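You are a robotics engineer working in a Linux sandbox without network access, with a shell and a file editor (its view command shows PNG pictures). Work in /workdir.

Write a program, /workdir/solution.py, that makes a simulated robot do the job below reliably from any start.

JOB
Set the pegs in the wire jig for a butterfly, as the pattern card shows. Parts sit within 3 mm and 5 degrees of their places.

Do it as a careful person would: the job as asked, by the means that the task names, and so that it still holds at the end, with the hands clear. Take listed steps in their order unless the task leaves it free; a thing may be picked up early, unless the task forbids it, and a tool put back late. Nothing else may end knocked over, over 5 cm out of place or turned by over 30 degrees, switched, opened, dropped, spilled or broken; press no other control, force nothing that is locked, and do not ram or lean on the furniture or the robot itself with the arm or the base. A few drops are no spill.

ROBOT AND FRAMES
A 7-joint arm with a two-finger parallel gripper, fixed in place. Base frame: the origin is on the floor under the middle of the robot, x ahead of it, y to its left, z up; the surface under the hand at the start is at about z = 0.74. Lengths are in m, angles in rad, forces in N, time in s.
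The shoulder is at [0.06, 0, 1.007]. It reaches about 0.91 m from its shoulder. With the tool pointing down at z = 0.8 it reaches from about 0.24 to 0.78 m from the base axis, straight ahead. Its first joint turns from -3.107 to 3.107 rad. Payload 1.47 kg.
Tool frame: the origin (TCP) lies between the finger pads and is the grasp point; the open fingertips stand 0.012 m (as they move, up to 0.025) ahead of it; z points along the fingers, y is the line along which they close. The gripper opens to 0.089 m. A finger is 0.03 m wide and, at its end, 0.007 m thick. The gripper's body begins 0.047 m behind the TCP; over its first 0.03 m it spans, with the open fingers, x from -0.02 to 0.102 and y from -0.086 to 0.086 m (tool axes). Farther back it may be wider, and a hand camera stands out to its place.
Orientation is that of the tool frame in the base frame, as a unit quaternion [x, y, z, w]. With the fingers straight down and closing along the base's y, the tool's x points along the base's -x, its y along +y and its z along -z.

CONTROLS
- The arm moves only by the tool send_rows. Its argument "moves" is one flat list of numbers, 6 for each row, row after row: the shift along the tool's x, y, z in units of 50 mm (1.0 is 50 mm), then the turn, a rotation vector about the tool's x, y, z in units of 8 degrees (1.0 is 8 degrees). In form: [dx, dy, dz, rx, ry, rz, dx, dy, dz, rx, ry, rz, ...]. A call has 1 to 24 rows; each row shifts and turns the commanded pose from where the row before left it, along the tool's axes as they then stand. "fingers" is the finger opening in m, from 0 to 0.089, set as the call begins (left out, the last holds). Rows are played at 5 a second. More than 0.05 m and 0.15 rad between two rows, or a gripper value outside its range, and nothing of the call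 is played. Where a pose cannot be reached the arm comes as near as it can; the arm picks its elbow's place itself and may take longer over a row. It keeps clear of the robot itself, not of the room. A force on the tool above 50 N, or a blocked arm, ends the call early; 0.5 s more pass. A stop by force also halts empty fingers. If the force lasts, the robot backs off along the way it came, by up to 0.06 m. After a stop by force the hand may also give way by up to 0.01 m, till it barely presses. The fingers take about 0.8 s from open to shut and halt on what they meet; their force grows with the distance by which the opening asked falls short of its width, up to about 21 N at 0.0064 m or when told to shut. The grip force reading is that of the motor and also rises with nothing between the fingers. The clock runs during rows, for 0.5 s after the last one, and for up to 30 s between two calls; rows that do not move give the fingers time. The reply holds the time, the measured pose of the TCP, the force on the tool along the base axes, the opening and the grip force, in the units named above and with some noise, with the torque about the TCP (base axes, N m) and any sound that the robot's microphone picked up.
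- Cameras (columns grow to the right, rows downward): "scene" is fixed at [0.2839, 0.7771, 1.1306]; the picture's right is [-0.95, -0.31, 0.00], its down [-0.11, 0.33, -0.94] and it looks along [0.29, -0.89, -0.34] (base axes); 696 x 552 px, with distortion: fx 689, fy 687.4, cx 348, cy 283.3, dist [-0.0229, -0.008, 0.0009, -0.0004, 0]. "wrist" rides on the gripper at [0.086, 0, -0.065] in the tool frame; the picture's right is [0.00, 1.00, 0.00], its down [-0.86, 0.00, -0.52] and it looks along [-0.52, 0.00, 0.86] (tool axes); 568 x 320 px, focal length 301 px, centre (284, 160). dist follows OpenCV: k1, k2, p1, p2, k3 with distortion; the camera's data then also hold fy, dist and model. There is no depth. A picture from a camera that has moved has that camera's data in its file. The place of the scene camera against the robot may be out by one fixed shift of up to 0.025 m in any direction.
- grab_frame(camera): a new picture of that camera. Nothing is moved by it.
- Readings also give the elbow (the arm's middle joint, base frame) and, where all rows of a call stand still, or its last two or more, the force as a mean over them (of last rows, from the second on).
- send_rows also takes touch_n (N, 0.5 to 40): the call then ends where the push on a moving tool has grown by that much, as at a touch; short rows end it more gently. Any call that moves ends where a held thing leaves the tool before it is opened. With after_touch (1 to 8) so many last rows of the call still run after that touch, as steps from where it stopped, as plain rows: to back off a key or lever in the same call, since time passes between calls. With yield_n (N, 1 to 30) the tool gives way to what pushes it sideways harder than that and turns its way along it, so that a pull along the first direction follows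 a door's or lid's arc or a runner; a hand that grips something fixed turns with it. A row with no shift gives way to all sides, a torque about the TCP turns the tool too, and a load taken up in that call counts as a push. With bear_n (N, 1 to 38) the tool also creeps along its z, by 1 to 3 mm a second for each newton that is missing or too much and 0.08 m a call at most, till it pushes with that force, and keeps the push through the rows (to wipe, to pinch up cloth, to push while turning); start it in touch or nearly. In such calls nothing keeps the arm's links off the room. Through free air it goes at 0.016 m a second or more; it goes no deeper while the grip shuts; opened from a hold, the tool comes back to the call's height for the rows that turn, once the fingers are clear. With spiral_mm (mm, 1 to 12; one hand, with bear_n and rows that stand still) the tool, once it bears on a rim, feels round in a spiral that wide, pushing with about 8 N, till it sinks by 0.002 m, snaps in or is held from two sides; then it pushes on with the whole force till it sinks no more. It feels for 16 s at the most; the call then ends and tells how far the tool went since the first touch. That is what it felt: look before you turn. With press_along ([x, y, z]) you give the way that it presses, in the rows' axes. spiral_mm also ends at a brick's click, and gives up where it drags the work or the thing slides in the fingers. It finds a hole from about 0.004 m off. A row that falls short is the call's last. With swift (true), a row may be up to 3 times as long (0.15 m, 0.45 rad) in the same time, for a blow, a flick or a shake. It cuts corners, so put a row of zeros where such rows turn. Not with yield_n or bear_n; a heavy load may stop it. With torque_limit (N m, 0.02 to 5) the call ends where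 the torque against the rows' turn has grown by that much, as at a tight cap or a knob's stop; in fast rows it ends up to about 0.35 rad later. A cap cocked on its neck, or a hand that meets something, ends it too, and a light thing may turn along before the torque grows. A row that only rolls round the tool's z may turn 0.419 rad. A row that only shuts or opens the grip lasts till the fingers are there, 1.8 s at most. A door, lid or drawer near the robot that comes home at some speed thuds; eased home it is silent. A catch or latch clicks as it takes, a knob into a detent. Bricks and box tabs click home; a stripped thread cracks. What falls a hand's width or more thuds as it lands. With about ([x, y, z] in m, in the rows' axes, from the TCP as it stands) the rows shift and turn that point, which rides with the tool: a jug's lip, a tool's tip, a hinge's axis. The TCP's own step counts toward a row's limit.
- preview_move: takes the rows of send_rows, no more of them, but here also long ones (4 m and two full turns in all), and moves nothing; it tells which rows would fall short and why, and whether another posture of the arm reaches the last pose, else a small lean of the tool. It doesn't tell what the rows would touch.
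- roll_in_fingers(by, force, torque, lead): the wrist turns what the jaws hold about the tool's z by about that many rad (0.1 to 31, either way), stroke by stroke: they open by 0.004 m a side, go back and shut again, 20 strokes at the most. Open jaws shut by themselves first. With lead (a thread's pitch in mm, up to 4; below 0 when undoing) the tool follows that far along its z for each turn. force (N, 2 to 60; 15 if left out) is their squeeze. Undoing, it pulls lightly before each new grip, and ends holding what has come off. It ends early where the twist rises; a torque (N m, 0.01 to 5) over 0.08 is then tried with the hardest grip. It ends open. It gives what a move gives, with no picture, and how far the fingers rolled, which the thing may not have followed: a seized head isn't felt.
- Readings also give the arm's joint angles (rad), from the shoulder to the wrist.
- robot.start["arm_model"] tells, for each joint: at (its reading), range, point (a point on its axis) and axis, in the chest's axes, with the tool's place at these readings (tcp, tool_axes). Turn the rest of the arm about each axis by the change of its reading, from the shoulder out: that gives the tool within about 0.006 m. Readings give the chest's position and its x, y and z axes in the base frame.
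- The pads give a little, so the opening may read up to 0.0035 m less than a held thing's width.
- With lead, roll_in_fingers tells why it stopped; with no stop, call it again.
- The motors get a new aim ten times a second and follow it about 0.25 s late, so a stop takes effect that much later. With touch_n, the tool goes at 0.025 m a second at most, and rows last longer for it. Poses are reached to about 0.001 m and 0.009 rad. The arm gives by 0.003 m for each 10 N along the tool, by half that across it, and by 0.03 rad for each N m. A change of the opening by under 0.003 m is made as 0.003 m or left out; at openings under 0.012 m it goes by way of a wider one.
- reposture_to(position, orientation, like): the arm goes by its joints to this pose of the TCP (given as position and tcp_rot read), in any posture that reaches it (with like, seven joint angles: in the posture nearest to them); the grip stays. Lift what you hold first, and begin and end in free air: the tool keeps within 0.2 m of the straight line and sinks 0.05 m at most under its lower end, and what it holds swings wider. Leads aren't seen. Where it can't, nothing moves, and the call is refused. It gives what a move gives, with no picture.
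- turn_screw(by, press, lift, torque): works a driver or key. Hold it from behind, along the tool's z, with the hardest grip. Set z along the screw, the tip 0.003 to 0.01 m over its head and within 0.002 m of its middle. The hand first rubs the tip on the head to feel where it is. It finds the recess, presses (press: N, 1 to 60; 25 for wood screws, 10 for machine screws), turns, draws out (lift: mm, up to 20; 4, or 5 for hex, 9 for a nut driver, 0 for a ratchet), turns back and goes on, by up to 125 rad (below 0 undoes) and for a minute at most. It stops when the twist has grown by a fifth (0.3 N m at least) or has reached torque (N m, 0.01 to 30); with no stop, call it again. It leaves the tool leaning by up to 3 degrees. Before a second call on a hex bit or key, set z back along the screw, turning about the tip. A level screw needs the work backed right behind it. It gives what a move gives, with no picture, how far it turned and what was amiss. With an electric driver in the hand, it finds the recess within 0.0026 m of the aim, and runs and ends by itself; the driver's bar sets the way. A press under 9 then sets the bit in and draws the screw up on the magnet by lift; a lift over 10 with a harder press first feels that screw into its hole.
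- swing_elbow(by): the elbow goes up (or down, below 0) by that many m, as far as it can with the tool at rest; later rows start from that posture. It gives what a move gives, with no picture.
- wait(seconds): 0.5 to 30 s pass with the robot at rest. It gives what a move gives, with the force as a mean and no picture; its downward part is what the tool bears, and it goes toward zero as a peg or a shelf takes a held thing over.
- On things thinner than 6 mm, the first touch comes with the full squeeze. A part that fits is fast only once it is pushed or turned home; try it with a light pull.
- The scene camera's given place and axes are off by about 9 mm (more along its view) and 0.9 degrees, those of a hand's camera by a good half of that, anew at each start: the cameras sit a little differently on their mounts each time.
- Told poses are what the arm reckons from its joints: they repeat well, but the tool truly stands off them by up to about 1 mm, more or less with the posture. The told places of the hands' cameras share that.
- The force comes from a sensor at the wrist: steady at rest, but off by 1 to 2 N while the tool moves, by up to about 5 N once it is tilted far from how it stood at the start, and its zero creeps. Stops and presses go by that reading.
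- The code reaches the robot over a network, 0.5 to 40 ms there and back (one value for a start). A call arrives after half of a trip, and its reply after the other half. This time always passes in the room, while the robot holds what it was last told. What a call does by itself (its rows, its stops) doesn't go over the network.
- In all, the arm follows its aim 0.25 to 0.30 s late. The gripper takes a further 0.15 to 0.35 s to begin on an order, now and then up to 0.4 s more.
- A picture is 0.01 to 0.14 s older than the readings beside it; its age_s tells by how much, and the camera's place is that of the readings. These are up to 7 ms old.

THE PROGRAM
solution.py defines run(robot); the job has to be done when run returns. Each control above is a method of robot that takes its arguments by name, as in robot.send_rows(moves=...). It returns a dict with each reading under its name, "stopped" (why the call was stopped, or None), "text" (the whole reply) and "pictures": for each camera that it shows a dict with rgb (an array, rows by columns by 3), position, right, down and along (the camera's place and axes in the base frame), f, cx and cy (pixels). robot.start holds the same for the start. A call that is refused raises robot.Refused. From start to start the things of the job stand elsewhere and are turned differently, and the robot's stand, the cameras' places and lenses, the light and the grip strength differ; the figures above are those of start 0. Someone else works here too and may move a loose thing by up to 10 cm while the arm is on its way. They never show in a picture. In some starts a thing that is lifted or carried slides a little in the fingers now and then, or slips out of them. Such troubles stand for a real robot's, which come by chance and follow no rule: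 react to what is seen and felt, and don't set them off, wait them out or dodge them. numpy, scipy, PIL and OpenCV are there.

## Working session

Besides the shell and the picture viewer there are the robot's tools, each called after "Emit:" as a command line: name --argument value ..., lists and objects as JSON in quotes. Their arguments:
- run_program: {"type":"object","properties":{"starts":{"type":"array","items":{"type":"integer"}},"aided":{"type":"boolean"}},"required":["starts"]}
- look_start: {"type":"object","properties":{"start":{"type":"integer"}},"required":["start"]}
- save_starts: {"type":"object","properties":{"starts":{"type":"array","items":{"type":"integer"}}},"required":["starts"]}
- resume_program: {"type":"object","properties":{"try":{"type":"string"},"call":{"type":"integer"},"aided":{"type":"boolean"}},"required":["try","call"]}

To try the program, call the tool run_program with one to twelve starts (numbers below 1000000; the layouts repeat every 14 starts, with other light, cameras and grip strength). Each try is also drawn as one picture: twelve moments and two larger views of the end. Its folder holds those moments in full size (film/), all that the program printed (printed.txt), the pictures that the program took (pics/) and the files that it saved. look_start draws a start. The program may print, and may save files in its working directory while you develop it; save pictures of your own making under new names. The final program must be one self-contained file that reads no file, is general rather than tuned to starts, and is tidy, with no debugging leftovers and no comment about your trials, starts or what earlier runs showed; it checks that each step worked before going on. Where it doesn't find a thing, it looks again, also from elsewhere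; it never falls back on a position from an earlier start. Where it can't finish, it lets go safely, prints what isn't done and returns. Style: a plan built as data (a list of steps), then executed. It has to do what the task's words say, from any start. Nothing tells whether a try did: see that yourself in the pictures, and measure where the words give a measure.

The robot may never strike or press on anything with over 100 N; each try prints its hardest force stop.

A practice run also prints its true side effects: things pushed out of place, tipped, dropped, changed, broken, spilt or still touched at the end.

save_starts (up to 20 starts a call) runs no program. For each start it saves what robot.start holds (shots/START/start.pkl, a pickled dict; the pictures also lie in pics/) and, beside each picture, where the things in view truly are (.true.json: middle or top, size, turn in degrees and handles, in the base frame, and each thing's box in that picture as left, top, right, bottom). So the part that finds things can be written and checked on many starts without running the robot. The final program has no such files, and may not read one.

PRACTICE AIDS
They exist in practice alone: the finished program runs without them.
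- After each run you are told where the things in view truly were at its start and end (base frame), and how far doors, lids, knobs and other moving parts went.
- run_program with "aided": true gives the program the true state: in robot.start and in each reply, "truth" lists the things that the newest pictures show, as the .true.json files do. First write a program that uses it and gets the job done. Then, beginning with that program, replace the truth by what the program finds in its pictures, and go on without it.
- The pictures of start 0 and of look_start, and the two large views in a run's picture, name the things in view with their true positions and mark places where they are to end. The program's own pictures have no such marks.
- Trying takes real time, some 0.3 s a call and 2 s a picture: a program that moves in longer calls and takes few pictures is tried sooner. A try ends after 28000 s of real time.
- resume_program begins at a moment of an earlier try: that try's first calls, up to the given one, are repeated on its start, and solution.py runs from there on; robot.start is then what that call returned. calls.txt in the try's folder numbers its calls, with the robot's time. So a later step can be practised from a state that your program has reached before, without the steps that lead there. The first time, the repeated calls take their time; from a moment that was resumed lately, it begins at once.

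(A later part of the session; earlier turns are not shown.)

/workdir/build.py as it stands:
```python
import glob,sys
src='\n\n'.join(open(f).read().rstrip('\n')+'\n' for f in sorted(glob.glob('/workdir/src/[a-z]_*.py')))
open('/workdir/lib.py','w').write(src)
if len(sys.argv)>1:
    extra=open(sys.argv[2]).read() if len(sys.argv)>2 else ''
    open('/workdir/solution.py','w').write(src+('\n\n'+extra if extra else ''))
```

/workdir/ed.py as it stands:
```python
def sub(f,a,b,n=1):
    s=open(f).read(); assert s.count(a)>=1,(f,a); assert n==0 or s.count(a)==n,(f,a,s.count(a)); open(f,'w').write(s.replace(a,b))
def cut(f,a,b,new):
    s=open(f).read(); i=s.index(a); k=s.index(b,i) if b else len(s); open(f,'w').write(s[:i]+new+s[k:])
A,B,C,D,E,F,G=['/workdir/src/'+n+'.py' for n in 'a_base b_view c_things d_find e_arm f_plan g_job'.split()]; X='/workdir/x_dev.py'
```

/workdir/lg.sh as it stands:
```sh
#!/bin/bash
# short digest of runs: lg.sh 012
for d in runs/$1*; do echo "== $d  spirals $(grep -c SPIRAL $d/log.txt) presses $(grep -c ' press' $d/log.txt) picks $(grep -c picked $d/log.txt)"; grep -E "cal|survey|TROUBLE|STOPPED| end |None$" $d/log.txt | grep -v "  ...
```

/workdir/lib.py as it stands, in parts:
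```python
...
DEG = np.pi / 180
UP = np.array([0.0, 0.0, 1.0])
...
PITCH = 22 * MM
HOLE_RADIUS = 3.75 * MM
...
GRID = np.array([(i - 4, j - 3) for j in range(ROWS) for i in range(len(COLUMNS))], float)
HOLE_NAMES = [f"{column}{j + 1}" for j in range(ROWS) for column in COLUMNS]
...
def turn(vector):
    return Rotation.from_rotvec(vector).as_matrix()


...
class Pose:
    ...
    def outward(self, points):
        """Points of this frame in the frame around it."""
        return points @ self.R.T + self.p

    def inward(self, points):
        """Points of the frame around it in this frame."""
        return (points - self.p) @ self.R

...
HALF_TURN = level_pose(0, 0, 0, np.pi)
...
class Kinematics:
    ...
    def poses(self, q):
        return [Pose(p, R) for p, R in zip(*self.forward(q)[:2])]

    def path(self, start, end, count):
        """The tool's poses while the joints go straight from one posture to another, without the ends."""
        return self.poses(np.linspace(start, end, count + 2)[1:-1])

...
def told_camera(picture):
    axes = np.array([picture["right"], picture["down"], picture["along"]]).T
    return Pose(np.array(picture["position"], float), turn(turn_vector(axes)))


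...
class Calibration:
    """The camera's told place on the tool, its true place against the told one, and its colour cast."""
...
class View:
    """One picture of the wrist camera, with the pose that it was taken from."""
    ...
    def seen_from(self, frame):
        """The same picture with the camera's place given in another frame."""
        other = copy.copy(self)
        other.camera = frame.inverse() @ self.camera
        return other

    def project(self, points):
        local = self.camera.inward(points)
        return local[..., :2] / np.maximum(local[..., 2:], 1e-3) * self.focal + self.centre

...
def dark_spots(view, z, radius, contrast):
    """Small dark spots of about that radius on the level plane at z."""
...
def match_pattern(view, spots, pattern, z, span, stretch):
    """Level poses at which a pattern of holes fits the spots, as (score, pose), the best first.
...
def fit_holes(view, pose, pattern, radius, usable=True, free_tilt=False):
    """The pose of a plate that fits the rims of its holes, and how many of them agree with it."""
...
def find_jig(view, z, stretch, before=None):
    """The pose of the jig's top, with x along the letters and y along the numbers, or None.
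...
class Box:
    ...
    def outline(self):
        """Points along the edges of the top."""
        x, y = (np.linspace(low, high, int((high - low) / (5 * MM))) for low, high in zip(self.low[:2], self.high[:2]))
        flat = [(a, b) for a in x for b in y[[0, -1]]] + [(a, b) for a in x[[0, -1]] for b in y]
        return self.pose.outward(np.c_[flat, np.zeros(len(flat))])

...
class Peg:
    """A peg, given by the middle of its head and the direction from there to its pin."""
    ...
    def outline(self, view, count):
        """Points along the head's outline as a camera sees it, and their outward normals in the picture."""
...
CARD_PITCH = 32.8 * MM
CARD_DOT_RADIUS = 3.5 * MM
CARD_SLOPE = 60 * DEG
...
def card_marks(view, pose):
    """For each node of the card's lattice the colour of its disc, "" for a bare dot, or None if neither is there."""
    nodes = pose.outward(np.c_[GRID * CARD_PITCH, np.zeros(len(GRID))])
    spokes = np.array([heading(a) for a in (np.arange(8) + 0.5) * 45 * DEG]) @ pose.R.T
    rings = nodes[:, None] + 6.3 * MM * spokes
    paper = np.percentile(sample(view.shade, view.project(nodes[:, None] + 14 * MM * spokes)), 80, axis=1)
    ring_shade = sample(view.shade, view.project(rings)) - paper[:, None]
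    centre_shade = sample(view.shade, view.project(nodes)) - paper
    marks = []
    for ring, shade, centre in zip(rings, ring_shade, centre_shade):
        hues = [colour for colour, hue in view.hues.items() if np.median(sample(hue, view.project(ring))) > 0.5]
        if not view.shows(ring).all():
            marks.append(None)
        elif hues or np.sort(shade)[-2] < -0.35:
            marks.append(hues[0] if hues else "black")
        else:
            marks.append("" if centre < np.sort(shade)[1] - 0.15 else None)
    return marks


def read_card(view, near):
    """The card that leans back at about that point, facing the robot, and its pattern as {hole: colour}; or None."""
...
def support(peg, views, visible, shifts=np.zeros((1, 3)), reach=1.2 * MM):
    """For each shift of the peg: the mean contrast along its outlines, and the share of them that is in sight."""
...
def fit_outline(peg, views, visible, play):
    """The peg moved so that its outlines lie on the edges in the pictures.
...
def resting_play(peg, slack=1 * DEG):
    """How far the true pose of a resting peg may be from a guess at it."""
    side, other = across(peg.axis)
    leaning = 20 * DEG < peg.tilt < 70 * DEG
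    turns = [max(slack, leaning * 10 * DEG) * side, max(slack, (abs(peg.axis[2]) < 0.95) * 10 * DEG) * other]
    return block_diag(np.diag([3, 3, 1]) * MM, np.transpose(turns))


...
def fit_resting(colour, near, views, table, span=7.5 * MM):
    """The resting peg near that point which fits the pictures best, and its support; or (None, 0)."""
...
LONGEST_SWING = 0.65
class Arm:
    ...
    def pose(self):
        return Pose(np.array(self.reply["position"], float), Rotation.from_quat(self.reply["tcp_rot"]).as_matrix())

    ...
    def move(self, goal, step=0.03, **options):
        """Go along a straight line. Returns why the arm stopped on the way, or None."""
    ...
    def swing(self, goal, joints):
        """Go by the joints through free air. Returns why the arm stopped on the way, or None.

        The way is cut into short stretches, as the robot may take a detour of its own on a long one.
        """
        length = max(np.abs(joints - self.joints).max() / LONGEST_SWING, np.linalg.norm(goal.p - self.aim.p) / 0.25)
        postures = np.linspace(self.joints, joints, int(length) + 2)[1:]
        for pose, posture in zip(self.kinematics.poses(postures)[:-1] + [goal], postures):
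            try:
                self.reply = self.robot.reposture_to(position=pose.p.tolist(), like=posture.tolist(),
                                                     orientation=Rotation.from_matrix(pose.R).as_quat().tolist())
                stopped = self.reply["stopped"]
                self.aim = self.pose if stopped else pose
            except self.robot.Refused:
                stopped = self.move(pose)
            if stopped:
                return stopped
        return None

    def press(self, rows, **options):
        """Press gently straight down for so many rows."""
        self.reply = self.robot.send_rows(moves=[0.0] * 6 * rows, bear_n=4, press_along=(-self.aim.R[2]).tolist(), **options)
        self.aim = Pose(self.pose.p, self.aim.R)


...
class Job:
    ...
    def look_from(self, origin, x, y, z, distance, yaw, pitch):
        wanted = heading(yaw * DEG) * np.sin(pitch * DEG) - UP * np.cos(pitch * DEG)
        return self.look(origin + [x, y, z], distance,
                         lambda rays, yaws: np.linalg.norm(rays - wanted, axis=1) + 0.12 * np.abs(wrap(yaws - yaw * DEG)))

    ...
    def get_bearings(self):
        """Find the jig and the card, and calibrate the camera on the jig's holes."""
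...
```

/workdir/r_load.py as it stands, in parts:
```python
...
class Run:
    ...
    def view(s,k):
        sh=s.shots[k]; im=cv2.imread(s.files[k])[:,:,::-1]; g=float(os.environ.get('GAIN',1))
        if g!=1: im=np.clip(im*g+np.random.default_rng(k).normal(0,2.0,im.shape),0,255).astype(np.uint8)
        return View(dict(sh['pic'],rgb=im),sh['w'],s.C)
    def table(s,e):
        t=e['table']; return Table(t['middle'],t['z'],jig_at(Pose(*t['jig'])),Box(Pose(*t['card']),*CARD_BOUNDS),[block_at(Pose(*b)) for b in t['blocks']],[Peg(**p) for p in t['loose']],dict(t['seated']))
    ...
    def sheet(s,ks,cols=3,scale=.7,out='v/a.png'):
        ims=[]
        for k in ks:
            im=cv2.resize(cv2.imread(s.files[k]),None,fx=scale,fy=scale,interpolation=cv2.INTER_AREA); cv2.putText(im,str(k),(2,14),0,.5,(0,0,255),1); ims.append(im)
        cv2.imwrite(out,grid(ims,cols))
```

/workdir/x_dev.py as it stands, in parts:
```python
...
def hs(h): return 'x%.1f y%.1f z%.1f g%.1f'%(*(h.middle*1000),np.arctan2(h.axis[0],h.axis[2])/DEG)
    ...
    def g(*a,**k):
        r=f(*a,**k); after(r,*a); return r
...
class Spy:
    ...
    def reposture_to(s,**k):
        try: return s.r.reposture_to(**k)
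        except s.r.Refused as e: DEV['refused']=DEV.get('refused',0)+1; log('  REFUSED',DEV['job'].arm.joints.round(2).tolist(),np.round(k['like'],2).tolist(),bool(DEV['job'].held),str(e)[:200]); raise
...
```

```bash
cd /workdir; cat runs/035_start171/printed.txt | cut -c1-200; ./lg.sh 035 150 | grep -v " cal " | grep -vE "survey seated 14| end 14 refused 0"; python3 t_kn.py 035
```

```text
Looking again: something is in the way of the red peg.
All pegs stand in the jig as the card shows.
== runs/035_start165  spirals 9 presses 11 picks 17
 207  112 #23 survey seated 0 blocks 2 loose 14 yel36 yel33 blu179 blu0 red89 red0 red0 red0 bla89 bla0 bla0 bla0 bla0 bla89
== runs/035_start166  spirals 4 presses 11 picks 17
 241  129 #23 survey seated 0 blocks 2 loose 14 yel90 yel0 blu0 blu179 red0 red0 red0 red0 bla0 bla0 bla89 bla0 bla0 bla0
== runs/035_start167  spirals 5 presses 10 picks 14
 170  135 #23 survey seated 0 blocks 2 loose 14 yel0 yel0 blu89 blu0 red0 red0 red0 red0 bla0 bla0 bla0 bla0 bla0 bla0
 591  708 #86   STOPPED stopped in row 2: the held thing left the tool; the commanded pose is now the measured one
 591  708 #86 TROUBLE the red peg isn't rightly between the fingers
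 745  891 #116 survey seated 12 blocks 2 loose 2 blu89 red0
== runs/035_start168  spirals 3 presses 5 picks 14
 222  135 #23 survey seated 0 blocks 2 loose 14 yel36 yel33 blu0 blu0 red0 red90 red0 red0 bla0 bla90 bla0 bla90 bla0 bla0
 419  407 #52   SPIRAL [-1.1 -0.8  0.3] None
== runs/035_start169  spirals 6 presses 10 picks 15
 202  120 #23 survey seated 0 blocks 2 loose 14 yel28 yel28 blu0 blu0 red0 red0 red0 red0 bla0 bla89 bla0 bla90 bla0 bla0
 754  870 #101 end 14 refused 1
== runs/035_start170  spirals 1 presses 4 picks 15
 229  127 #24 survey seated 0 blocks 2 loose 14 yel30 yel0 blu0 blu0 red89 red0 red0 red0 bla0 bla0 bla0 bla0 bla0 bla0
== runs/035_start171  spirals 4 presses 9 picks 19
 226  162 #28 survey seated 0 blocks 2 loose 14 yel36 yel38 blu0 blu0 red0 red0 red0 red89 bla0 bla89 bla0 bla89 bla0 bla0
 505  567 #72 TROUBLE something is in the way of the red peg
 730  781 #102 survey seated 8 blocks 2 loose 6 yel36 yel38 red90 red0 bla89 bla89
1015 1240 #153 end 14 refused 1
== runs/035_start172  spirals 5 presses 8 picks 15
 224  126 #23 survey seated 0 blocks 2 loose 14 yel0 yel0 blu0 blu0 red0 red89 red0 red0 bla0 bla90 bla0 bla0 bla0 bla0
 571  615 #81 TROUBLE the blue peg has moved
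 694  709 #95 survey seated 11 blocks 2 loose 3 blu46 red89 bla90
 814  864 #108   SPIRAL [-1.1 -2.7 -6.9] None
== runs/035_start173  spirals 3 presses 10 picks 19
 158  125 #23 survey seated 0 blocks 2 loose 14 yel37 yel30 blu89 blu179 red89 red0 red89 red0 bla0 bla0 bla0 bla0 bla0 bla90
 819 1015 #117 end 14 refused 2
== runs/035_start174  spirals 0 presses 3 picks 17
 220  131 #23 survey seated 0 blocks 2 loose 14 yel0 yel0 blu0 blu0 red0 red90 red90 red0 bla0 bla90 bla0 bla89 bla0 bla0
== runs/035_start176  spirals 9 presses 12 picks 17
 156  120 #23 survey seated 0 blocks 2 loose 14 yel35 yel0 blu0 blu179 red0 red0 red0 red0 bla0 bla0 bla0 bla0 bla0 bla0
 296  278 #37   SPIRAL [-1.1 -2.5 -5.9] None
 567  636 #77   STOPPED stopped in row 1: the held thing left the tool; the commanded pose is now the measured one
 567  636 #77 TROUBLE the arm was stopped with the blue peg
 671  729 #91 survey seated 10 blocks 2 loose 4 blu89 blu179 red0 red0
 894 1045 #123 end 14 refused 2
== runs/035_start177  spirals 0 presses 4 picks 15
 222  131 #23 survey seated 0 blocks 2 loose 14 yel31 yel37 blu40 blu0 red0 red0 red0 red0 bla0 bla0 bla0 bla0 bla0 bla0
 550  602 #81 TROUBLE the red peg has moved
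 669  694 #95 survey seated 11 blocks 2 loose 3 yel37 blu41 red89
035_start165 #100-102 blue [0.53 0.3  0.76] t180 -> [-111.    7.] t90 look [-0.29  1.37 -0.43] [-1.36 -1.04 -0.03]
035_start171 #71-73 red  [ 0.63 -0.24  0.76] t0 -> [-191.   63.] t0 look [0.01 0.7  0.71] [-0.03  0.52  0.08]
035_start172 #80-81 blue [ 0.66 -0.23  0.76] t0 -> [ 40. -84.] t44 pick [0.21 1.09 1.33] [0.2  1.01 2.74]
035_start176 #76-77 blue [ 0.61 -0.17  0.76] t0 -> [ 43. 234.] t37 hover [0.19 0.86 2.78] [0.04 0.97 2.72]
035_start176 #77-78 blue [0.66 0.07 0.77] t37 -> [ -9. -10.] t90 look [0.04 0.97 2.72] [-0.03  0.61  0.07]
035_start177 #80-81 red  [ 0.56 -0.23  0.76] t0 -> [-22.  91.] t90 pick [-0.21  0.95 -1.04] [0.06 0.8  2.68]
```

```bash
cd /workdir && grep -E "#(6[89]|7[0-3]) " runs/035_start171/log.txt | cut -c1-190; echo; grep -E "#(8[3-7]) " runs/035_start167/log.txt | cut -c1-190; echo; grep -E "#(9[6-9]|10[0-9]) " runs/035_start165/log.txt | cut -c1-190; echo;  grep -E "#(7[4-7]) " runs/035_start176/log.txt | cut -c1-190; grep -h REFUSED runs/035*/log.txt | cut -c1-300
```

```text
 472  526 #68   done G2 err [ 0.4 -0.4 -0.4] tilt 0/0
 481  538 #70 inspect red [ 628. -244.  768.] t90 moved [ 0.1 -0.8 -0.4] err [-4.5  0.6  4.6] tilt 90/0 s0.71
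 487  538 #70   plan c0.7 x0.0 y0.0 z19.5 g90.0 -> red [ 438. -250.  748.] t90 lean 0>0
 497  558 #71   picked x0.3 y0.0 z19.9 g90.0 w 0.0156
 502  563 #72   held x0.3 y-0.8 z19.9 g90.0 s0.83 err [ 1.5 -5.2  4.9] tilt 90/1 | before err [ 0.8 -5.4  4.9] tilt 90/1
 505  567 #72 TROUBLE something is in the way of the red peg

 574  683 #83   done A3 err [ 0.2 -0.5 -0.9] tilt 0/0
 582  694 #85 inspect red [ 716. -281.  768.] t0 moved [ 0.  -0.2 -0.1] err [ 0.2 -0.5  0.1] tilt 0/0 s0.96
 583  694 #85   plan c0.4 x0.0 y0.0 z22.5 g0.0 -> red [ 686. -108.  767.] t0 lean 0>0
 591  708 #86   STOPPED stopped in row 2: the held thing left the tool; the commanded pose is now the measured one
 591  708 #86 TROUBLE the red peg isn't rightly between the fingers

 785  864 #96   held x-9.6 y0.6 z27.5 g30.0 s0.46 err [ 0.9 -0.5 -0.3] tilt 0/1 | before err [ 0.6 -1.  -0.3] tilt 0/1
 790  870 #96   lowered [ 0.4 -0.5  1.2] [ 0.6 -0.2  0.6] True
 794  875 #97   done J7 err [0.8 0.1 0.2] tilt 0/0
 800  884 #99 inspect blue [528. 298. 751.] t180 moved [-0.1  0.3  0.5] err [0.3 1.2 1.5] tilt 180/180 s0.94
 803  884 #99   plan c3.1 x-4.0 y0.0 z23.4 g120.0 -> blue [427. 298. 752.] t90 lean 60>30
 813  905 #100   picked x-4.0 y0.0 z22.9 g120.0 w 0.0248
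 819  913 #101   held x-4.0 y0.7 z22.9 g120.0 s0.86 err [0.3 1.2 1. ] tilt 90/90 | before err [-0.3  1.3  1. ] tilt 90/90
 822  918 #101   lowered [0.2 0.1 1.5] [ 0.6 -0.6  0.6] True
 832  937 #103 inspect blue [418. 300. 753.] t90 moved [-9.8  2.3 -0.8] err [0.9 1.1 0.1] tilt 90/90 s0.90
 832  937 #103   plan c3.7 x0.0 y0.0 z25.4 g30.0 -> blue [635. 107. 768.] t0 lean 60>30
 839  951 #104   picked x-0.8 y0.0 z25.7 g30.0 w 0.0252
 843  957 #105   held x-0.8 y0.4 z25.7 g30.0 s0.84 err [-1.3 -0.  -1.4] tilt 0/5 | before err [-1.6 -0.2 -1.4] tilt 0/5
 847  962 #105   lowered [-0.2 -1.3  7.4] [ 0.2 -0.6  0.4] True
 850  965 #105   press [ 0.2  0.1 -0.2] None
 855  968 #105   SPIRAL [-1.1 -0.5 -7. ] stopped in row 2: it sank and bears again, or is h
 858  973 #106   done G2 err [0.3 0.7 0. ] tilt 0/0

 559  624 #75 inspect blue [ 613. -169.  759.] t0 moved [-0.5 -0.5  0.5] err [-0.2 -0.3 -0.7] tilt 0/0 s0.95
 559  624 #75   plan c0.5 x0.0 y0.0 z22.4 g0.0 -> blue [666.  75. 767.] t0 lean 0>0
 565  635 #76   picked x-0.4 y0.0 z22.8 g0.0 w 0.0252
 567  636 #77   held x-0.4 y0.0 z22.8 g0.0 s-0.25 err [10.   9.6 44. ] tilt 0/37 | before err [10.   9.6 44. ] tilt 0/37
 567  636 #77   STOPPED stopped in row 1: the held thing left the tool; the commanded pose is now the measured one
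 567  636 #77 TROUBLE the arm was stopped with the blue peg
 261  208 #30   REFUSED [-0.1, 0.32, -0.03, 2.46, -1.32, -0.69, -0.35] [0.03, 0.21, -0.01, 2.38, -1.16, -0.16, -0.95] True it found no way there; nothing moved
 969 1159 #142   REFUSED [0.55, 0.32, 0.01, 2.48, 1.4, -0.7, 0.44] [0.37, 0.21, 0.01, 2.39, 1.21, -0.18, 1.03] True it found no way there; nothing moved
 787  962 #111   REFUSED [0.27, 0.2, 0.03, 2.6, 1.4, -0.7, 0.46] [0.21, 0.11, 0.01, 2.57, 1.25, -0.18, 0.98] True it found no way there; nothing moved
 788  964 #111   REFUSED [0.16, 0.14, 0.07, 2.44, 1.74, -0.19, 0.48] [0.14, 0.01, 0.0, 2.54, 1.1, 0.34, 1.49] True it found no way there; nothing moved
 746  819 #98   REFUSED [-0.34, 0.43, -0.01, 2.22, -1.3, -0.61, -0.23] [-0.05, 0.44, -0.0, 2.06, -1.04, 0.02, -0.87] True it found no way there; nothing moved
 747  821 #98   REFUSED [0.51, 0.68, -0.7, 1.66, -2.21, -0.42, 0.58] [0.24, 0.45, -0.0, 1.91, -0.79, 0.65, -1.5] True it found no way there; nothing moved
```

```bash
cd /workdir && python3 - <<'E'
from ed import *
cut(E,"        for pose, posture in zip(self.kinematics.poses(postures)","    def press(",'''        for pose, posture in zip(self.kinematics.poses(postures)[:-1] + [goal], postures):
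            if stopped := self.stretch(pose, posture):
                return stopped
        return None

    def stretch(self, pose, posture):
        """Go a short way by the joints, or along a straight line if the posture is too far off or is refused."""
        if np.abs(posture - self.joints).max() < 1.4 * LONGEST_SWING:
            with suppress(self.robot.Refused):
                self.reply = self.robot.reposture_to(position=pose.p.tolist(), like=posture.tolist(),
                                                     orientation=Rotation.from_matrix(pose.R).as_quat().tolist())
                self.aim = self.pose if self.reply["stopped"] else pose
                return self.reply["stopped"]
        return self.move(pose)

''')
E
python3 build.py; cat > t_q.py <<'E'
from r_load import *
np.set_printoptions(precision=4)
r=Run('035_start171')
e=[e for e in r.events if e['shot']==70 and e['kind']=='inspect'][0]; T=r.table(e)
p=Peg(**e['peg']); print(p); V=[r.view(69),r.view(70)]
print([(b.pose.p,b.pose.yaw/DEG) for b in T.blocks])
f,s=fit_resting('red',p.middle,V,T); print(f,s)
tr=Peg('red',np.array([.628,-.243,.768]),-UP); g=fit_outline(tr,V,T.in_sight,resting_play(tr,.5*DEG)); print(g,support(g,V,T.in_sight),support(f,V,T.in_sight))
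ims=[]
for v in V:
    c=v.project(p.middle).astype(int); 
    for src in (v.rgb[:,:,::-1].astype(np.uint8),cv2.cvtColor(np.clip(v.looks['red']*255,0,255).astype(np.uint8),cv2.COLOR_GRAY2BGR)):
        im=cv2.resize(np.ascontiguousarray(src[c[1]-40:c[1]+40,c[0]-40:c[0]+40]),None,fx=4,fy=4,interpolation=cv2.INTER_CUBIC)
        for q,col in ((f,(0,255,0)),(g,(255,128,0))):
            for x in (v.project(q.outline(v,40)[0])-c+40.5)*4: cv2.circle(im,tuple(x.astype(int)),1,col,-1)
        ims.append(im)
cv2.imwrite('v/a.png',np.hstack(ims))
E
python3 t_q.py
```

```text
Peg(colour='red', middle=array([ 0.6282, -0.2428,  0.768 ]), axis=array([-0.0039,  0.0092, -1.    ]))
[(array([ 0.6004, -0.2409,  0.7577]), np.float64(-95.3273231352255)), (array([0.5871, 0.2905, 0.7578]), np.float64(-90.15601462722319))]
Peg(colour='red', middle=array([ 0.6284, -0.2436,  0.7676]), axis=array([-0.9719,  0.2353, -0.0004])) 0.7096848487854004
Peg(colour='red', middle=array([ 0.6288, -0.2428,  0.7677]), axis=array([ 0.0046, -0.0027, -1.    ])) (array([0.6399]), array([1.])) (array([0.7097]), array([1.]))
```

View /workdir/v/a.png

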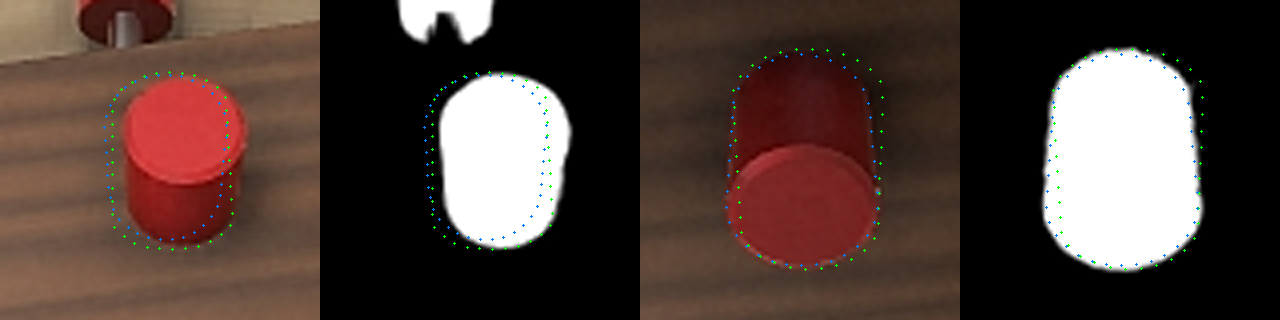

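```bash
cd /workdir && grep -E "cal|inspect" runs/035_start171/log.txt | cut -c1-150; cat > t_q.py <<'E'
from r_load import *
np.set_printoptions(precision=1)
r=Run('035_start171')
for k in (69,70):
    s=r.shots[k]; print(k,s['q'].round(2).tolist(),{a:b for a,b in s['pic'].items() if a in('age_s',)}, [ (t['name'][:4],t['centre'],t['tilt']) for t in s['truth'] if 'red' in t['name']])
for k in range(0,16): print(k,r.shots[k]['who'][-3:],[t['centre'] for t in r.shots[k]['truth'] if t['name']=='wire jig'])
E
python3 t_q.py
```

```text
  95   74 #14 cal [-2.7 -2.6 15.8] [ 0.5  0.4 -0.3] cast [-1.1  0.1  0.9] jig [608.3  30.  755.8] [0.608, 0.03, 0.748]
 239  195 #30 inspect blue [640. 175. 760.] t0 moved [ 0.2 -0.1 -0.4] err [-0.5 -0.2 -0.2] tilt 0/0 s0.89
 270  236 #35 inspect black [513. 331. 759.] t0 moved [ 0.3 -0.6 -0.9] err [ 0.3 -0.3 -1.1] tilt 0/0 s0.90
 301  278 #40 inspect black [ 535. -120.  759.] t0 moved [ 0.5 -0.7  0.2] err [ 1.2 -0.3 -0.6] tilt 0/0 s0.73
 324  313 #45 inspect black [664. 302. 759.] t0 moved [ 0.5  0.4 -0.5] err [-0.  -0.  -1.1] tilt 0/0 s0.91
 355  357 #50 inspect red [521. 213. 760.] t0 moved [ 0.4 -1.   0.1] err [ 0.  -0.8 -0.2] tilt 0/0 s0.92
 391  408 #55 inspect black [ 512. -160.  758.] t0 moved [ 0.  -0.9 -0.5] err [ 0.1 -0.4 -1.7] tilt 0/0 s0.75
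 427  459 #60 inspect red [557. 365. 768.] t0 moved [-0.2 -0.1  0. ] err [-0.7  0.5 -0.1] tilt 0/0 s0.98
 454  498 #65 inspect blue [ 513. -250.  760.] t0 moved [-0.1 -1.   0.1] err [ 0.5 -0.6 -0.5] tilt 0/0 s0.95
 481  538 #70 inspect red [ 628. -244.  768.] t90 moved [ 0.1 -0.8 -0.4] err [-4.5  0.6  4.6] tilt 90/0 s0.71
 744  814 #104 inspect yellow [ 677. -171.  759.] t38 moved [0.4 0.  0. ] err [-0.2 -0.5 -0.2] tilt 38/38 s0.99
 779  864 #110 inspect yellow [519. 268. 759.] t37 moved [ 0.6 -1.4 -0.3] err [-0.2 -1.  -0.4] tilt 37/40 s0.93
 810  907 #115 inspect black [683. 227. 745.] t90 moved [0.8 0.3 0. ] err [-0.1  0.2  0.3] tilt 90/90 s0.97
 832  943 #119 inspect black [437. 240. 745.] t90 moved [-1.7 -0.7 -0.4] err [ 0.  -0.4  0.3] tilt 90/90 s0.91
 864  990 #124 inspect black [ 671. -297.  745.] t90 moved [0.4 0.5 0.1] err [0.7 0.4 0.4] tilt 90/90 s0.87
 886 1026 #128 inspect black [ 400. -111.  745.] t90 moved [ 1.3 -0.7 -0. ] err [ 1.5 -1.2  0.3] tilt 90/90 s0.91
 915 1069 #133 inspect red [ 676. -246.  748.] t90 moved [-0.3  0.6 -0.5] err [ 0.2  0.4 -0.2] tilt 90/90 s0.97
 940 1110 #137 inspect red [ 399. -110.  748.] t90 moved [ 1.  -0.3 -0. ] err [ 0.6 -0.8 -0.1] tilt 90/90 s0.92
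 959 1142 #141 inspect red [439. -40. 748.] t90 moved [ 0.4  0.5 -0.3] err [ 1.2 -0.3 -0.2] tilt 90/90 s0.94
 986 1184 #146 inspect red [ 437. -180.  759.] t0 moved [-0.6 -0.8 -0.1] err [-0.  -0.4 -0.6] tilt 0/0 s0.96
69 [-0.57, 0.62, 0.0, 2.5, -0.3, -1.02, 0.0] {'age_s': 0.049} [('red ', [0.542, 0.03, 0.761], 0), ('red ', [0.671, -0.245, 0.748], 90), ('red ', [0.63, 0.03, 0.761], 0), ('red ', [0.628, -0.243, 0.763], 0)]
70 [-0.4, 0.73, 0.01, 1.33, -0.04, 1.25, -0.12] {'age_s': 0.046} [('red ', [0.542, 0.03, 0.761], 0), ('red ', [0.671, -0.245, 0.748], 90), ('red ', [0.63, 0.03, 0.761], 0), ('red ', [0.628, -0.243, 0.763], 0)]
0 ['search_jig', 'look_from', 'look'] [[0.608, 0.03, 0.748]]
1 ['search_card', 'look_from', 'look'] [[0.608, 0.03, 0.748]]
2 ['search_card', 'look_from', 'look'] [[0.608, 0.03, 0.748]]
3 ['search_card', 'look_from', 'look'] [[0.608, 0.03, 0.748]]
4 ['search_card', 'look_from', 'look'] [[0.608, 0.03, 0.748]]
5 ['search_card', 'look_from', 'look'] [[0.608, 0.03, 0.748]]
6 ['search_card', 'look_from', 'look'] [[0.608, 0.03, 0.748]]
7 ['get_bearings', 'look_from', 'look'] [[0.608, 0.03, 0.748]]
8 ['get_bearings', 'look_from', 'look'] [[0.608, 0.03, 0.748]]
9 ['get_bearings', 'look_from', 'look'] [[0.608, 0.03, 0.748]]
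10 ['get_bearings', 'look_from', 'look'] [[0.608, 0.03, 0.748]]
11 ['get_bearings', 'look_from', 'look'] [[0.608, 0.03, 0.748]]
12 ['get_bearings', 'look_from', 'look'] [[0.608, 0.03, 0.748]]
13 ['get_bearings', 'look_from', 'look'] [[0.608, 0.03, 0.748]]
14 ['get_bearings', 'look_from', 'look'] [[0.608, 0.03, 0.748]]
15 ['check_jig', 'look_from', 'look'] [[0.608, 0.03, 0.748]]
```

```bash
cd /workdir && cat > /tmp/x.py <<'E'
np.set_printoptions(suppress=True,precision=1,linewidth=200)
def run(robot):
    job=Job(robot); job.get_bearings(); arm=job.arm
    rng=np.random.default_rng(0); out=[]
    def pic():
        P=[]
        for dt in (.3,.3,.6):
            time.sleep(dt); P.append(robot.grab_frame(camera='wrist')['pictures']['wrist'])
        G=[np.float32(p['rgb'].mean(axis=2))[:170] for p in P]; w=cv2.createHanningWindow(G[0].shape[::-1],cv2.CV_32F)
        pt=told_camera(P[2]).outward(np.array([0,0,.15]))
        told=[np.linalg.norm(told_camera(p).inward(pt)[:2])*1000 for p in P[:2]]
        sh=[np.hypot(*cv2.phaseCorrelate(g.copy(),G[2].copy(),w)[0])/2 for g in G[:2]]
        out.append('%.1f %.1f|%.1f %.1f'%(*told,*sh))
        return View(P[0],arm.opening,arm.calibration)
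    arm.picture=pic
    for k in range(24):
        job.look_from(job.table.middle,rng.uniform(-.05,.05),rng.uniform(-.3,.3),0,.15,rng.uniform(-180,180),36)
    print('  '.join(out))
E
python3 build.py x /tmp/x.py; cat > t_q.py <<'E'
from r_load import *
r=Run('035_start171'); r.sheet(range(1,7),3,.9)
E
python3 t_q.py
```

```text
(no output)
```

Emit:
run_program --starts '[171]' --aided true

```text
start 171: the program crashed; ended at 42 s after 23 calls; force stops 0; side effects: none; picture: runs/036_start171/film.png
truly, at the start (base frame, m): wire jig middle [0.608, 0.03, 0.748], turned -90.0 degrees; yellow jig peg middle [0.522, 0.27, 0.755], turned 99.0 degrees; yellow jig peg middle [0.673, -0.17, 0.755], turned -122.0 degrees; blue jig peg middle [0.512, -0.249, 0.755], turned -169.0 degrees; blue jig peg middle [0.641, 0.175, 0.755], turned -167.0 degrees; red jig peg middle [0.558, 0.365, 0.763], turned -90.0 degrees; red jig peg middle [0.671, -0.245, 0.748], turned 76.0 degrees; red jig peg middle [0.521, 0.214, 0.755], turned 88.0 degrees; red jig peg middle [0.628, -0.243, 0.763], turned -95.0 degrees; black jig peg middle [0.664, 0.302, 0.755], turned 41.0 degrees; black jig peg middle [0.512, -0.16, 0.755], turned -67.0 degrees; black jig peg middle [0.678, 0.227, 0.745], turned -88.0 degrees; black jig peg middle [0.665, -0.297, 0.745], turned -89.0 degrees; black jig peg middle [0.513, 0.331, 0.755], turned 79.0 degrees; black jig peg middle [0.534, -0.12, 0.755], turned -81.0 degrees; dark peg block middle [0.6, -0.24, 0.749], turned -95.0 degrees
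truly, at the end (base frame, m): wire jig middle [0.608, 0.03, 0.748], turned -90.0 degrees; yellow jig peg middle [0.522, 0.27, 0.755], turned 99.0 degrees; yellow jig peg middle [0.673, -0.17, 0.755], turned -122.0 degrees; blue jig peg middle [0.512, -0.249, 0.755], turned -169.0 degrees; blue jig peg middle [0.641, 0.175, 0.755], turned -167.0 degrees; red jig peg middle [0.558, 0.365, 0.763], turned -90.0 degrees; red jig peg middle [0.671, -0.245, 0.748], turned 76.0 degrees; red jig peg middle [0.521, 0.214, 0.755], turned 88.0 degrees; red jig peg middle [0.628, -0.243, 0.763], turned -95.0 degrees; black jig peg middle [0.664, 0.302, 0.755], turned 41.0 degrees; black jig peg middle [0.512, -0.16, 0.755], turned -67.0 degrees; black jig peg middle [0.678, 0.227, 0.745], turned -88.0 degrees; black jig peg middle [0.665, -0.297, 0.745], turned -89.0 degrees; black jig peg middle [0.513, 0.331, 0.755], turned 79.0 degrees; black jig peg middle [0.534, -0.12, 0.755], turned -81.0 degrees
Traceback (most recent call last):
  File "solution.py", line 1681, in run
    job=Job(robot); job.get_bearings(); arm=job.arm
                    ~~~~~~~~~~~~~~~~^^
  File "solution.py", line 1382, in get_bearings
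    card_view, card_camera = (view := self.search_card()), view.camera
                                      ~~~~~~~~~~~~~~~~^^
  File "solution.py", line 1374, in search_card
    raise Trouble("the pattern card couldn't be read")
<run_path>.Trouble: the pattern card couldn't be read
```

View /workdir/v/a.png

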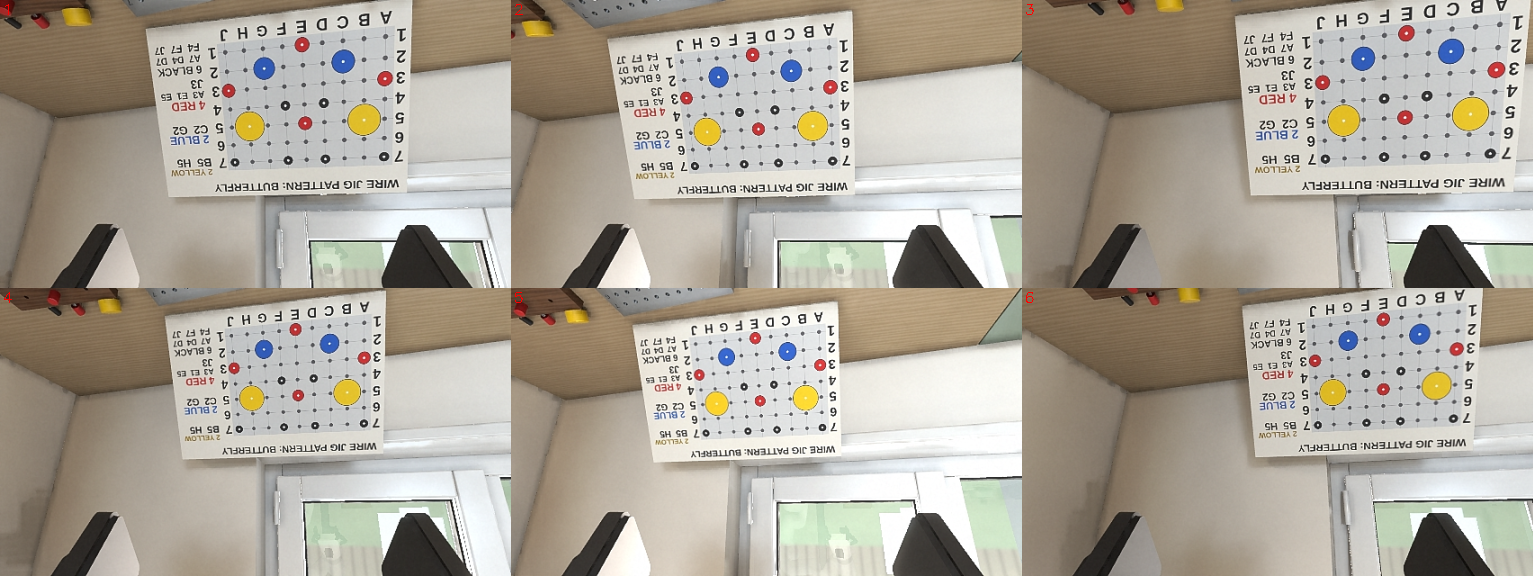

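```bash
cd /workdir; cat > t_q.py <<'E'
from r_load import *
np.set_printoptions(precision=1)
r=Run('035_start171'); r.C=Calibration(r.C.mount)
v0=r.view(0); pose=find_jig(v0,.756,.15); pose=fit_holes(v0,pose,GRID*PITCH,HOLE_RADIUS)[0]; print(pose.p*1000)
near=pose.p+[.24,0,.11]
for k in (1,2,6):
    view=r.view(k)
    for yaw in np.array([0, 8, -8, 16]) * DEG:
        frame = Pose(near, turn(UP * (yaw - np.pi / 2)) @ turn([CARD_SLOPE, 0, 0]))
        square = view.seen_from(frame)
        spots = dark_spots(square, 0, CARD_DOT_RADIUS, 0.07)
        M=match_pattern(square, spots, GRID * CARD_PITCH, 0, CARD_PITCH, 0.25)
        score,pose=M[0]; pose = pose if np.cos(pose.yaw) > 0 else pose @ HALF_TURN
        for _ in range(2): pose,n = fit_holes(square, pose, GRID * CARD_PITCH, CARD_DOT_RADIUS, free_tilt=True)
        marks = card_marks(view, frame @ pose)
        print(k,round(yaw/DEG),len(spots),round(score),n,(frame@pose).p*1000,' '.join(h+':'+str(m)[:3] for h,m in zip(HOLE_NAMES,marks) if m is None))
E
python3 t_q.py
```

```text
[602.1  32.  772.3]
1 0 68 33 61 [841.3 155.9 870.6] C5:Non H6:Non
1 8 65 12 55 [828.9 190.3 842.2] A1:Non B1:Non A2:Non B2:Non A3:Non B3:Non A4:Non B4:Non A5:Non B5:Non G5:Non A6:Non B6:Non A7:Non B7:Non
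1 -8 70 41 61 [841.3 155.9 870.6] C5:Non H6:Non
1 16 68 4 22 [774.7 260.3 765.4] A1:Non B1:Non C1:Non D1:Non E1:Non A2:Non B2:Non C2:Non D2:Non E2:Non A3:Non B3:Non C3:Non D3:Non E3:Non A4:Non B4:Non C4:Non D4:Non A5:Non B5:Non C5:Non D5:Non E5:Non A6:Non B6:Non C6:Non D6:Non E6:Non F6:Non G6:Non H6:Non J6:Non A7:Non B7:Non C7:Non D7:Non E7:Non F7:Non G7:Non H7:Non J7:Non
2 0 74 29 61 [839.5 150.8 870.4] B4:Non
2 8 72 3 24 [761.7 226.  730.9] A1:Non B1:Non C1:Non D1:Non E1:Non F1:Non A2:Non B2:Non C2:Non D2:Non E2:Non F2:Non A3:Non B3:Non C3:Non D3:Non E3:Non F3:Non A4:Non B4:Non C4:Non D4:Non E4:Non F4:Non A5:Non B5:Non C5:Non D5:Non E5:Non F5:Non A6:Non B6:Non C6:Non D6:Non E6:Non F6:Non A7:Non B7:Non C7:Non D7:Non E7:Non F7:Non G7:Non H7:Non J7:Non
2 -8 73 40 61 [839.6 150.8 870.3] B4:Non
2 16 73 1 0 [ 891.8  332.6 1246.8] A1:Non B1:Non C1:Non D1:Non E1:Non F1:Non G1:Non H1:Non J1:Non A2:Non B2:Non C2:Non D2:Non E2:Non F2:Non G2:Non H2:Non J2:Non A3:Non B3:Non C3:Non D3:Non E3:Non F3:Non G3:Non H3:Non J3:Non A4:Non B4:Non C4:Non D4:Non E4:Non F4:Non G4:Non H4:Non J4:Non A5:Non B5:Non C5:Non D5:Non E5:Non F5:Non G5:Non H5:Non J5:Non A6:Non B6:Non C6:Non D6:Non E6:Non F6:Non G6:Non H6:Non J6:Non A7:Non B7:Non C7:Non D7:Non E7:Non F7:Non G7:Non H7:Non J7:Non
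6 0 74 34 61 [846.5 161.4 868.7] 
6 8 70 14 48 [818.8 197.9 811.3] A1:Non B1:Non C1:Non A2:Non B2:Non C2:Non A3:Non B3:Non C3:Non A4:Non B4:Non C4:Non A5:Non B5:Non C5:Non A6:Non B6:Non C6:Non A7:Non B7:Non C7:Non
6 -8 74 41 61 [846.5 161.4 868.7] 
6 16 68 7 48 [818.9 197.9 811.3] A1:Non B1:Non C1:Non A2:Non B2:Non C2:Non A3:Non B3:Non C3:Non A4:Non B4:Non C4:Non A5:Non B5:Non C5:Non A6:Non B6:Non C6:Non A7:Non B7:Non C7:Non
```

```bash
cd /workdir && python3 - <<'E'
from ed import *
sub(D,'centre < np.sort(shade)[1] - 0.15','centre < np.median(shade) - 0.15')
E
python3 build.py; nproc; cat > t_cards.py <<'E'
from r_load import *
from multiprocessing import Pool
PAT={h:c for c,hs in dict(yellow='B5 H5',blue='C2 G2',red='A3 E1 E5 J3',black='A7 D4 D7 F4 F7 J7').items() for h in hs.split()}
def variants(im,rng):
    im=im.astype(np.float32); b=lambda s: cv2.GaussianBlur(im,(0,0),s)
    for n,x in (('plain',im),('blur',b(1.0)),('sharp',im+1.2*(im-b(1.2))),('dim',im*.55),('bright',im*1.35),('warm',im*[1.1,1,.85]),('cool',im*[.88,1,1.12])):
        yield n,np.clip(x+(n!='plain')*rng.normal(0,2.5,x.shape),0,255).astype(np.uint8)
def one(d):
    try: r=Run(d.split('/')[1])
    except Exception as e: return d,None
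    r.C=Calibration(r.C.mount); out=[]
    ks=[k for k,s in enumerate(r.shots) if 'search_card' in s.get('who',[])]
    js=[k for k,s in enumerate(r.shots) if 'search_jig' in s.get('who',[]) and k<ks[0]]
    v0=r.view(js[-1]); pose=find_jig(v0,.756,.15)
    if pose is None: return d,'nojig'
    near=fit_holes(v0,pose,GRID*PITCH,HOLE_RADIUS)[0].p+[.24,0,.11]
    for k in ks:
        sh=r.shots[k]
        for n,im in variants(cv2.imread(r.files[k])[:,:,::-1],np.random.default_rng(k)):
            got=read_card(View(dict(sh['pic'],rgb=im),sh['w'],r.C),near)
            if got is None: out.append('%d:%s:none'%(k,n))
            elif got[1]!=PAT: out.append('%d:%s:WRONG%s'%(k,n,set(got[1].items())^set(PAT.items())))
    return d,(len(js),len(ks),out)
if __name__=='__main__':
    ds=sorted(d for d in glob.glob('runs/0[1-9]*') if os.path.exists(d+'/data.pkl') and int(d[5:8])>=17 and int(d[5:8]) not in (28,29,30,31,33,34))
    with Pool(4) as p:
        for d,o in p.imap(one,ds):
            if not isinstance(o,tuple) or o[:2]!=(1,1) or o[2]: print(d[5:],str(o)[:300],flush=True)
    print(len(ds))
E
time timeout 570 python3 t_cards.py
```

```text
2
017_start21 (1, 1, ["1:cool:WRONG{('G4', 'blue'), ('D1', 'blue'), ('F2', 'blue'), ('F4', 'black'), ('C1', 'blue'), ('B2', 'blue'), ('E6', 'blue'), ('H7', 'blue'), ('H4', 'blue'), ('C5', 'blue'), ('A2', 'blue'), ('E4', 'blue'), ('F1', 'blue'), ('C3', 'blue'), ('B7', 'blue'), ('H1', 'blue'), ('G5', 'blue'), ('B1'
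021_start15 (1, 1, ["1:bright:WRONG{('G2', 'blue'), ('G2', 'red')}"])
021_start27 (1, 1, ["1:cool:WRONG{('G4', 'blue'), ('D1', 'blue'), ('F2', 'blue'), ('A4', 'blue'), ('C1', 'blue'), ('B2', 'blue'), ('E6', 'blue'), ('A5', 'blue'), ('H7', 'blue'), ('C5', 'blue'), ('A2', 'blue'), ('E4', 'blue'), ('B3', 'blue'), ('F1', 'blue'), ('C3', 'blue'), ('B7', 'blue'), ('H1', 'blue'), ('B6',
022_start32 (1, 1, ["1:cool:WRONG{('G4', 'blue'), ('F7', 'black'), ('D1', 'blue'), ('A7', 'blue'), ('H6', 'blue'), ('F2', 'blue'), ('A4', 'blue'), ('F4', 'black'), ('C1', 'blue'), ('B2', 'blue'), ('E6', 'blue'), ('A5', 'blue'), ('H7', 'blue'), ('H4', 'blue'), ('C5', 'blue'), ('A7', 'black'), ('A2', 'blue'), ('E
026_start132 (1, 1, ["1:cool:WRONG{('D1', 'blue'), ('F1', 'blue')}"])
027_start140 (1, 1, ["1:cool:WRONG{('G4', 'blue'), ('D1', 'blue'), ('H6', 'blue'), ('F2', 'blue'), ('A4', 'blue'), ('C1', 'blue'), ('B2', 'blue'), ('E6', 'blue'), ('H7', 'blue'), ('H4', 'blue'), ('C5', 'blue'), ('A2', 'blue'), ('E4', 'blue'), ('B3', 'blue'), ('F1', 'blue'), ('C3', 'blue'), ('B7', 'blue'), ('H1',
027_start141 (1, 1, ["1:cool:WRONG{('G4', 'blue'), ('J2', 'blue'), ('F3', 'blue'), ('D1', 'blue'), ('H3', 'blue'), ('F2', 'blue'), ('F6', 'blue'), ('H2', 'blue'), ('G1', 'blue'), ('J6', 'blue'), ('H7', 'blue'), ('E2', 'blue'), ('J5', 'blue'), ('D3', 'blue'), ('E4', 'blue'), ('G6', 'blue'), ('F1', 'blue'), ('J4',
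027_start142 (1, 2, ["1:cool:WRONG{('G4', 'blue'), ('D1', 'blue'), ('A7', 'blue'), ('H6', 'blue'), ('F2', 'blue'), ('A4', 'blue'), ('C1', 'blue'), ('B2', 'blue'), ('E6', 'blue'), ('A5', 'blue'), ('H7', 'blue'), ('H4', 'blue'), ('C5', 'blue'), ('A7', 'black'), ('A2', 'blue'), ('E4', 'blue'), ('B3', 'blue'), ('F1'
027_start147 (1, 6, [])
032_start164 (1, 1, ["1:cool:WRONG{('G4', 'blue'), ('F7', 'black'), ('D1', 'blue'), ('A7', 'blue'), ('H6', 'blue'), ('F2', 'blue'), ('A4', 'blue'), ('F4', 'black'), ('C1', 'blue'), ('B2', 'blue'), ('E6', 'blue'), ('A5', 'blue'), ('H7', 'blue'), ('H4', 'blue'), ('C5', 'blue'), ('A7', 'black'), ('A2', 'blue'), ('E
035_start170 (1, 2, ["1:cool:WRONG{('G4', 'blue'), ('F7', 'black'), ('D1', 'blue'), ('A7', 'blue'), ('H6', 'blue'), ('F2', 'blue'), ('A4', 'blue'), ('F4', 'black'), ('C1', 'blue'), ('B2', 'blue'), ('E6', 'blue'), ('A5', 'blue'), ('H7', 'blue'), ('H4', 'blue'), ('C5', 'blue'), ('A7', 'black'), ('A2', 'blue'), ('E
035_start171 (1, 6, ["1:cool:WRONG{('G4', 'blue'), ('F7', 'black'), ('D1', 'blue'), ('A7', 'blue'), ('H6', 'blue'), ('F2', 'blue'), ('A4', 'blue'), ('C1', 'blue'), ('B2', 'blue'), ('E6', 'blue'), ('A5', 'blue'), ('H7', 'blue'), ('H4', 'blue'), ('C5', 'blue'), ('A7', 'black'), ('A2', 'blue'), ('E4', 'blue'), ('B3
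035_start173 (1, 1, ["1:cool:WRONG{('G4', 'blue'), ('F7', 'black'), ('D1', 'blue'), ('A7', 'blue'), ('H6', 'blue'), ('F2', 'blue'), ('A4', 'blue'), ('F4', 'black'), ('C1', 'blue'), ('B2', 'blue'), ('E6', 'blue'), ('A5', 'blue'), ('H7', 'blue'), ('H4', 'blue'), ('C5', 'blue'), ('A7', 'black'), ('A2', 'blue'), ('E
035_start174 (1, 1, ["1:cool:WRONG{('G4', 'blue'), ('D1', 'blue'), ('A7', 'blue'), ('H6', 'blue'), ('F2', 'blue'), ('A4', 'blue'), ('F4', 'black'), ('C1', 'blue'), ('B2', 'blue'), ('E6', 'blue'), ('A5', 'blue'), ('H7', 'blue'), ('H4', 'blue'), ('C5', 'blue'), ('A7', 'black'), ('A2', 'blue'), ('E4', 'blue'), ('B3
035_start176 (1, 1, ["1:cool:WRONG{('E2', 'blue')}"])
48
real	2m18.979s
user	4m19.692s
sys	0m11.203s
```

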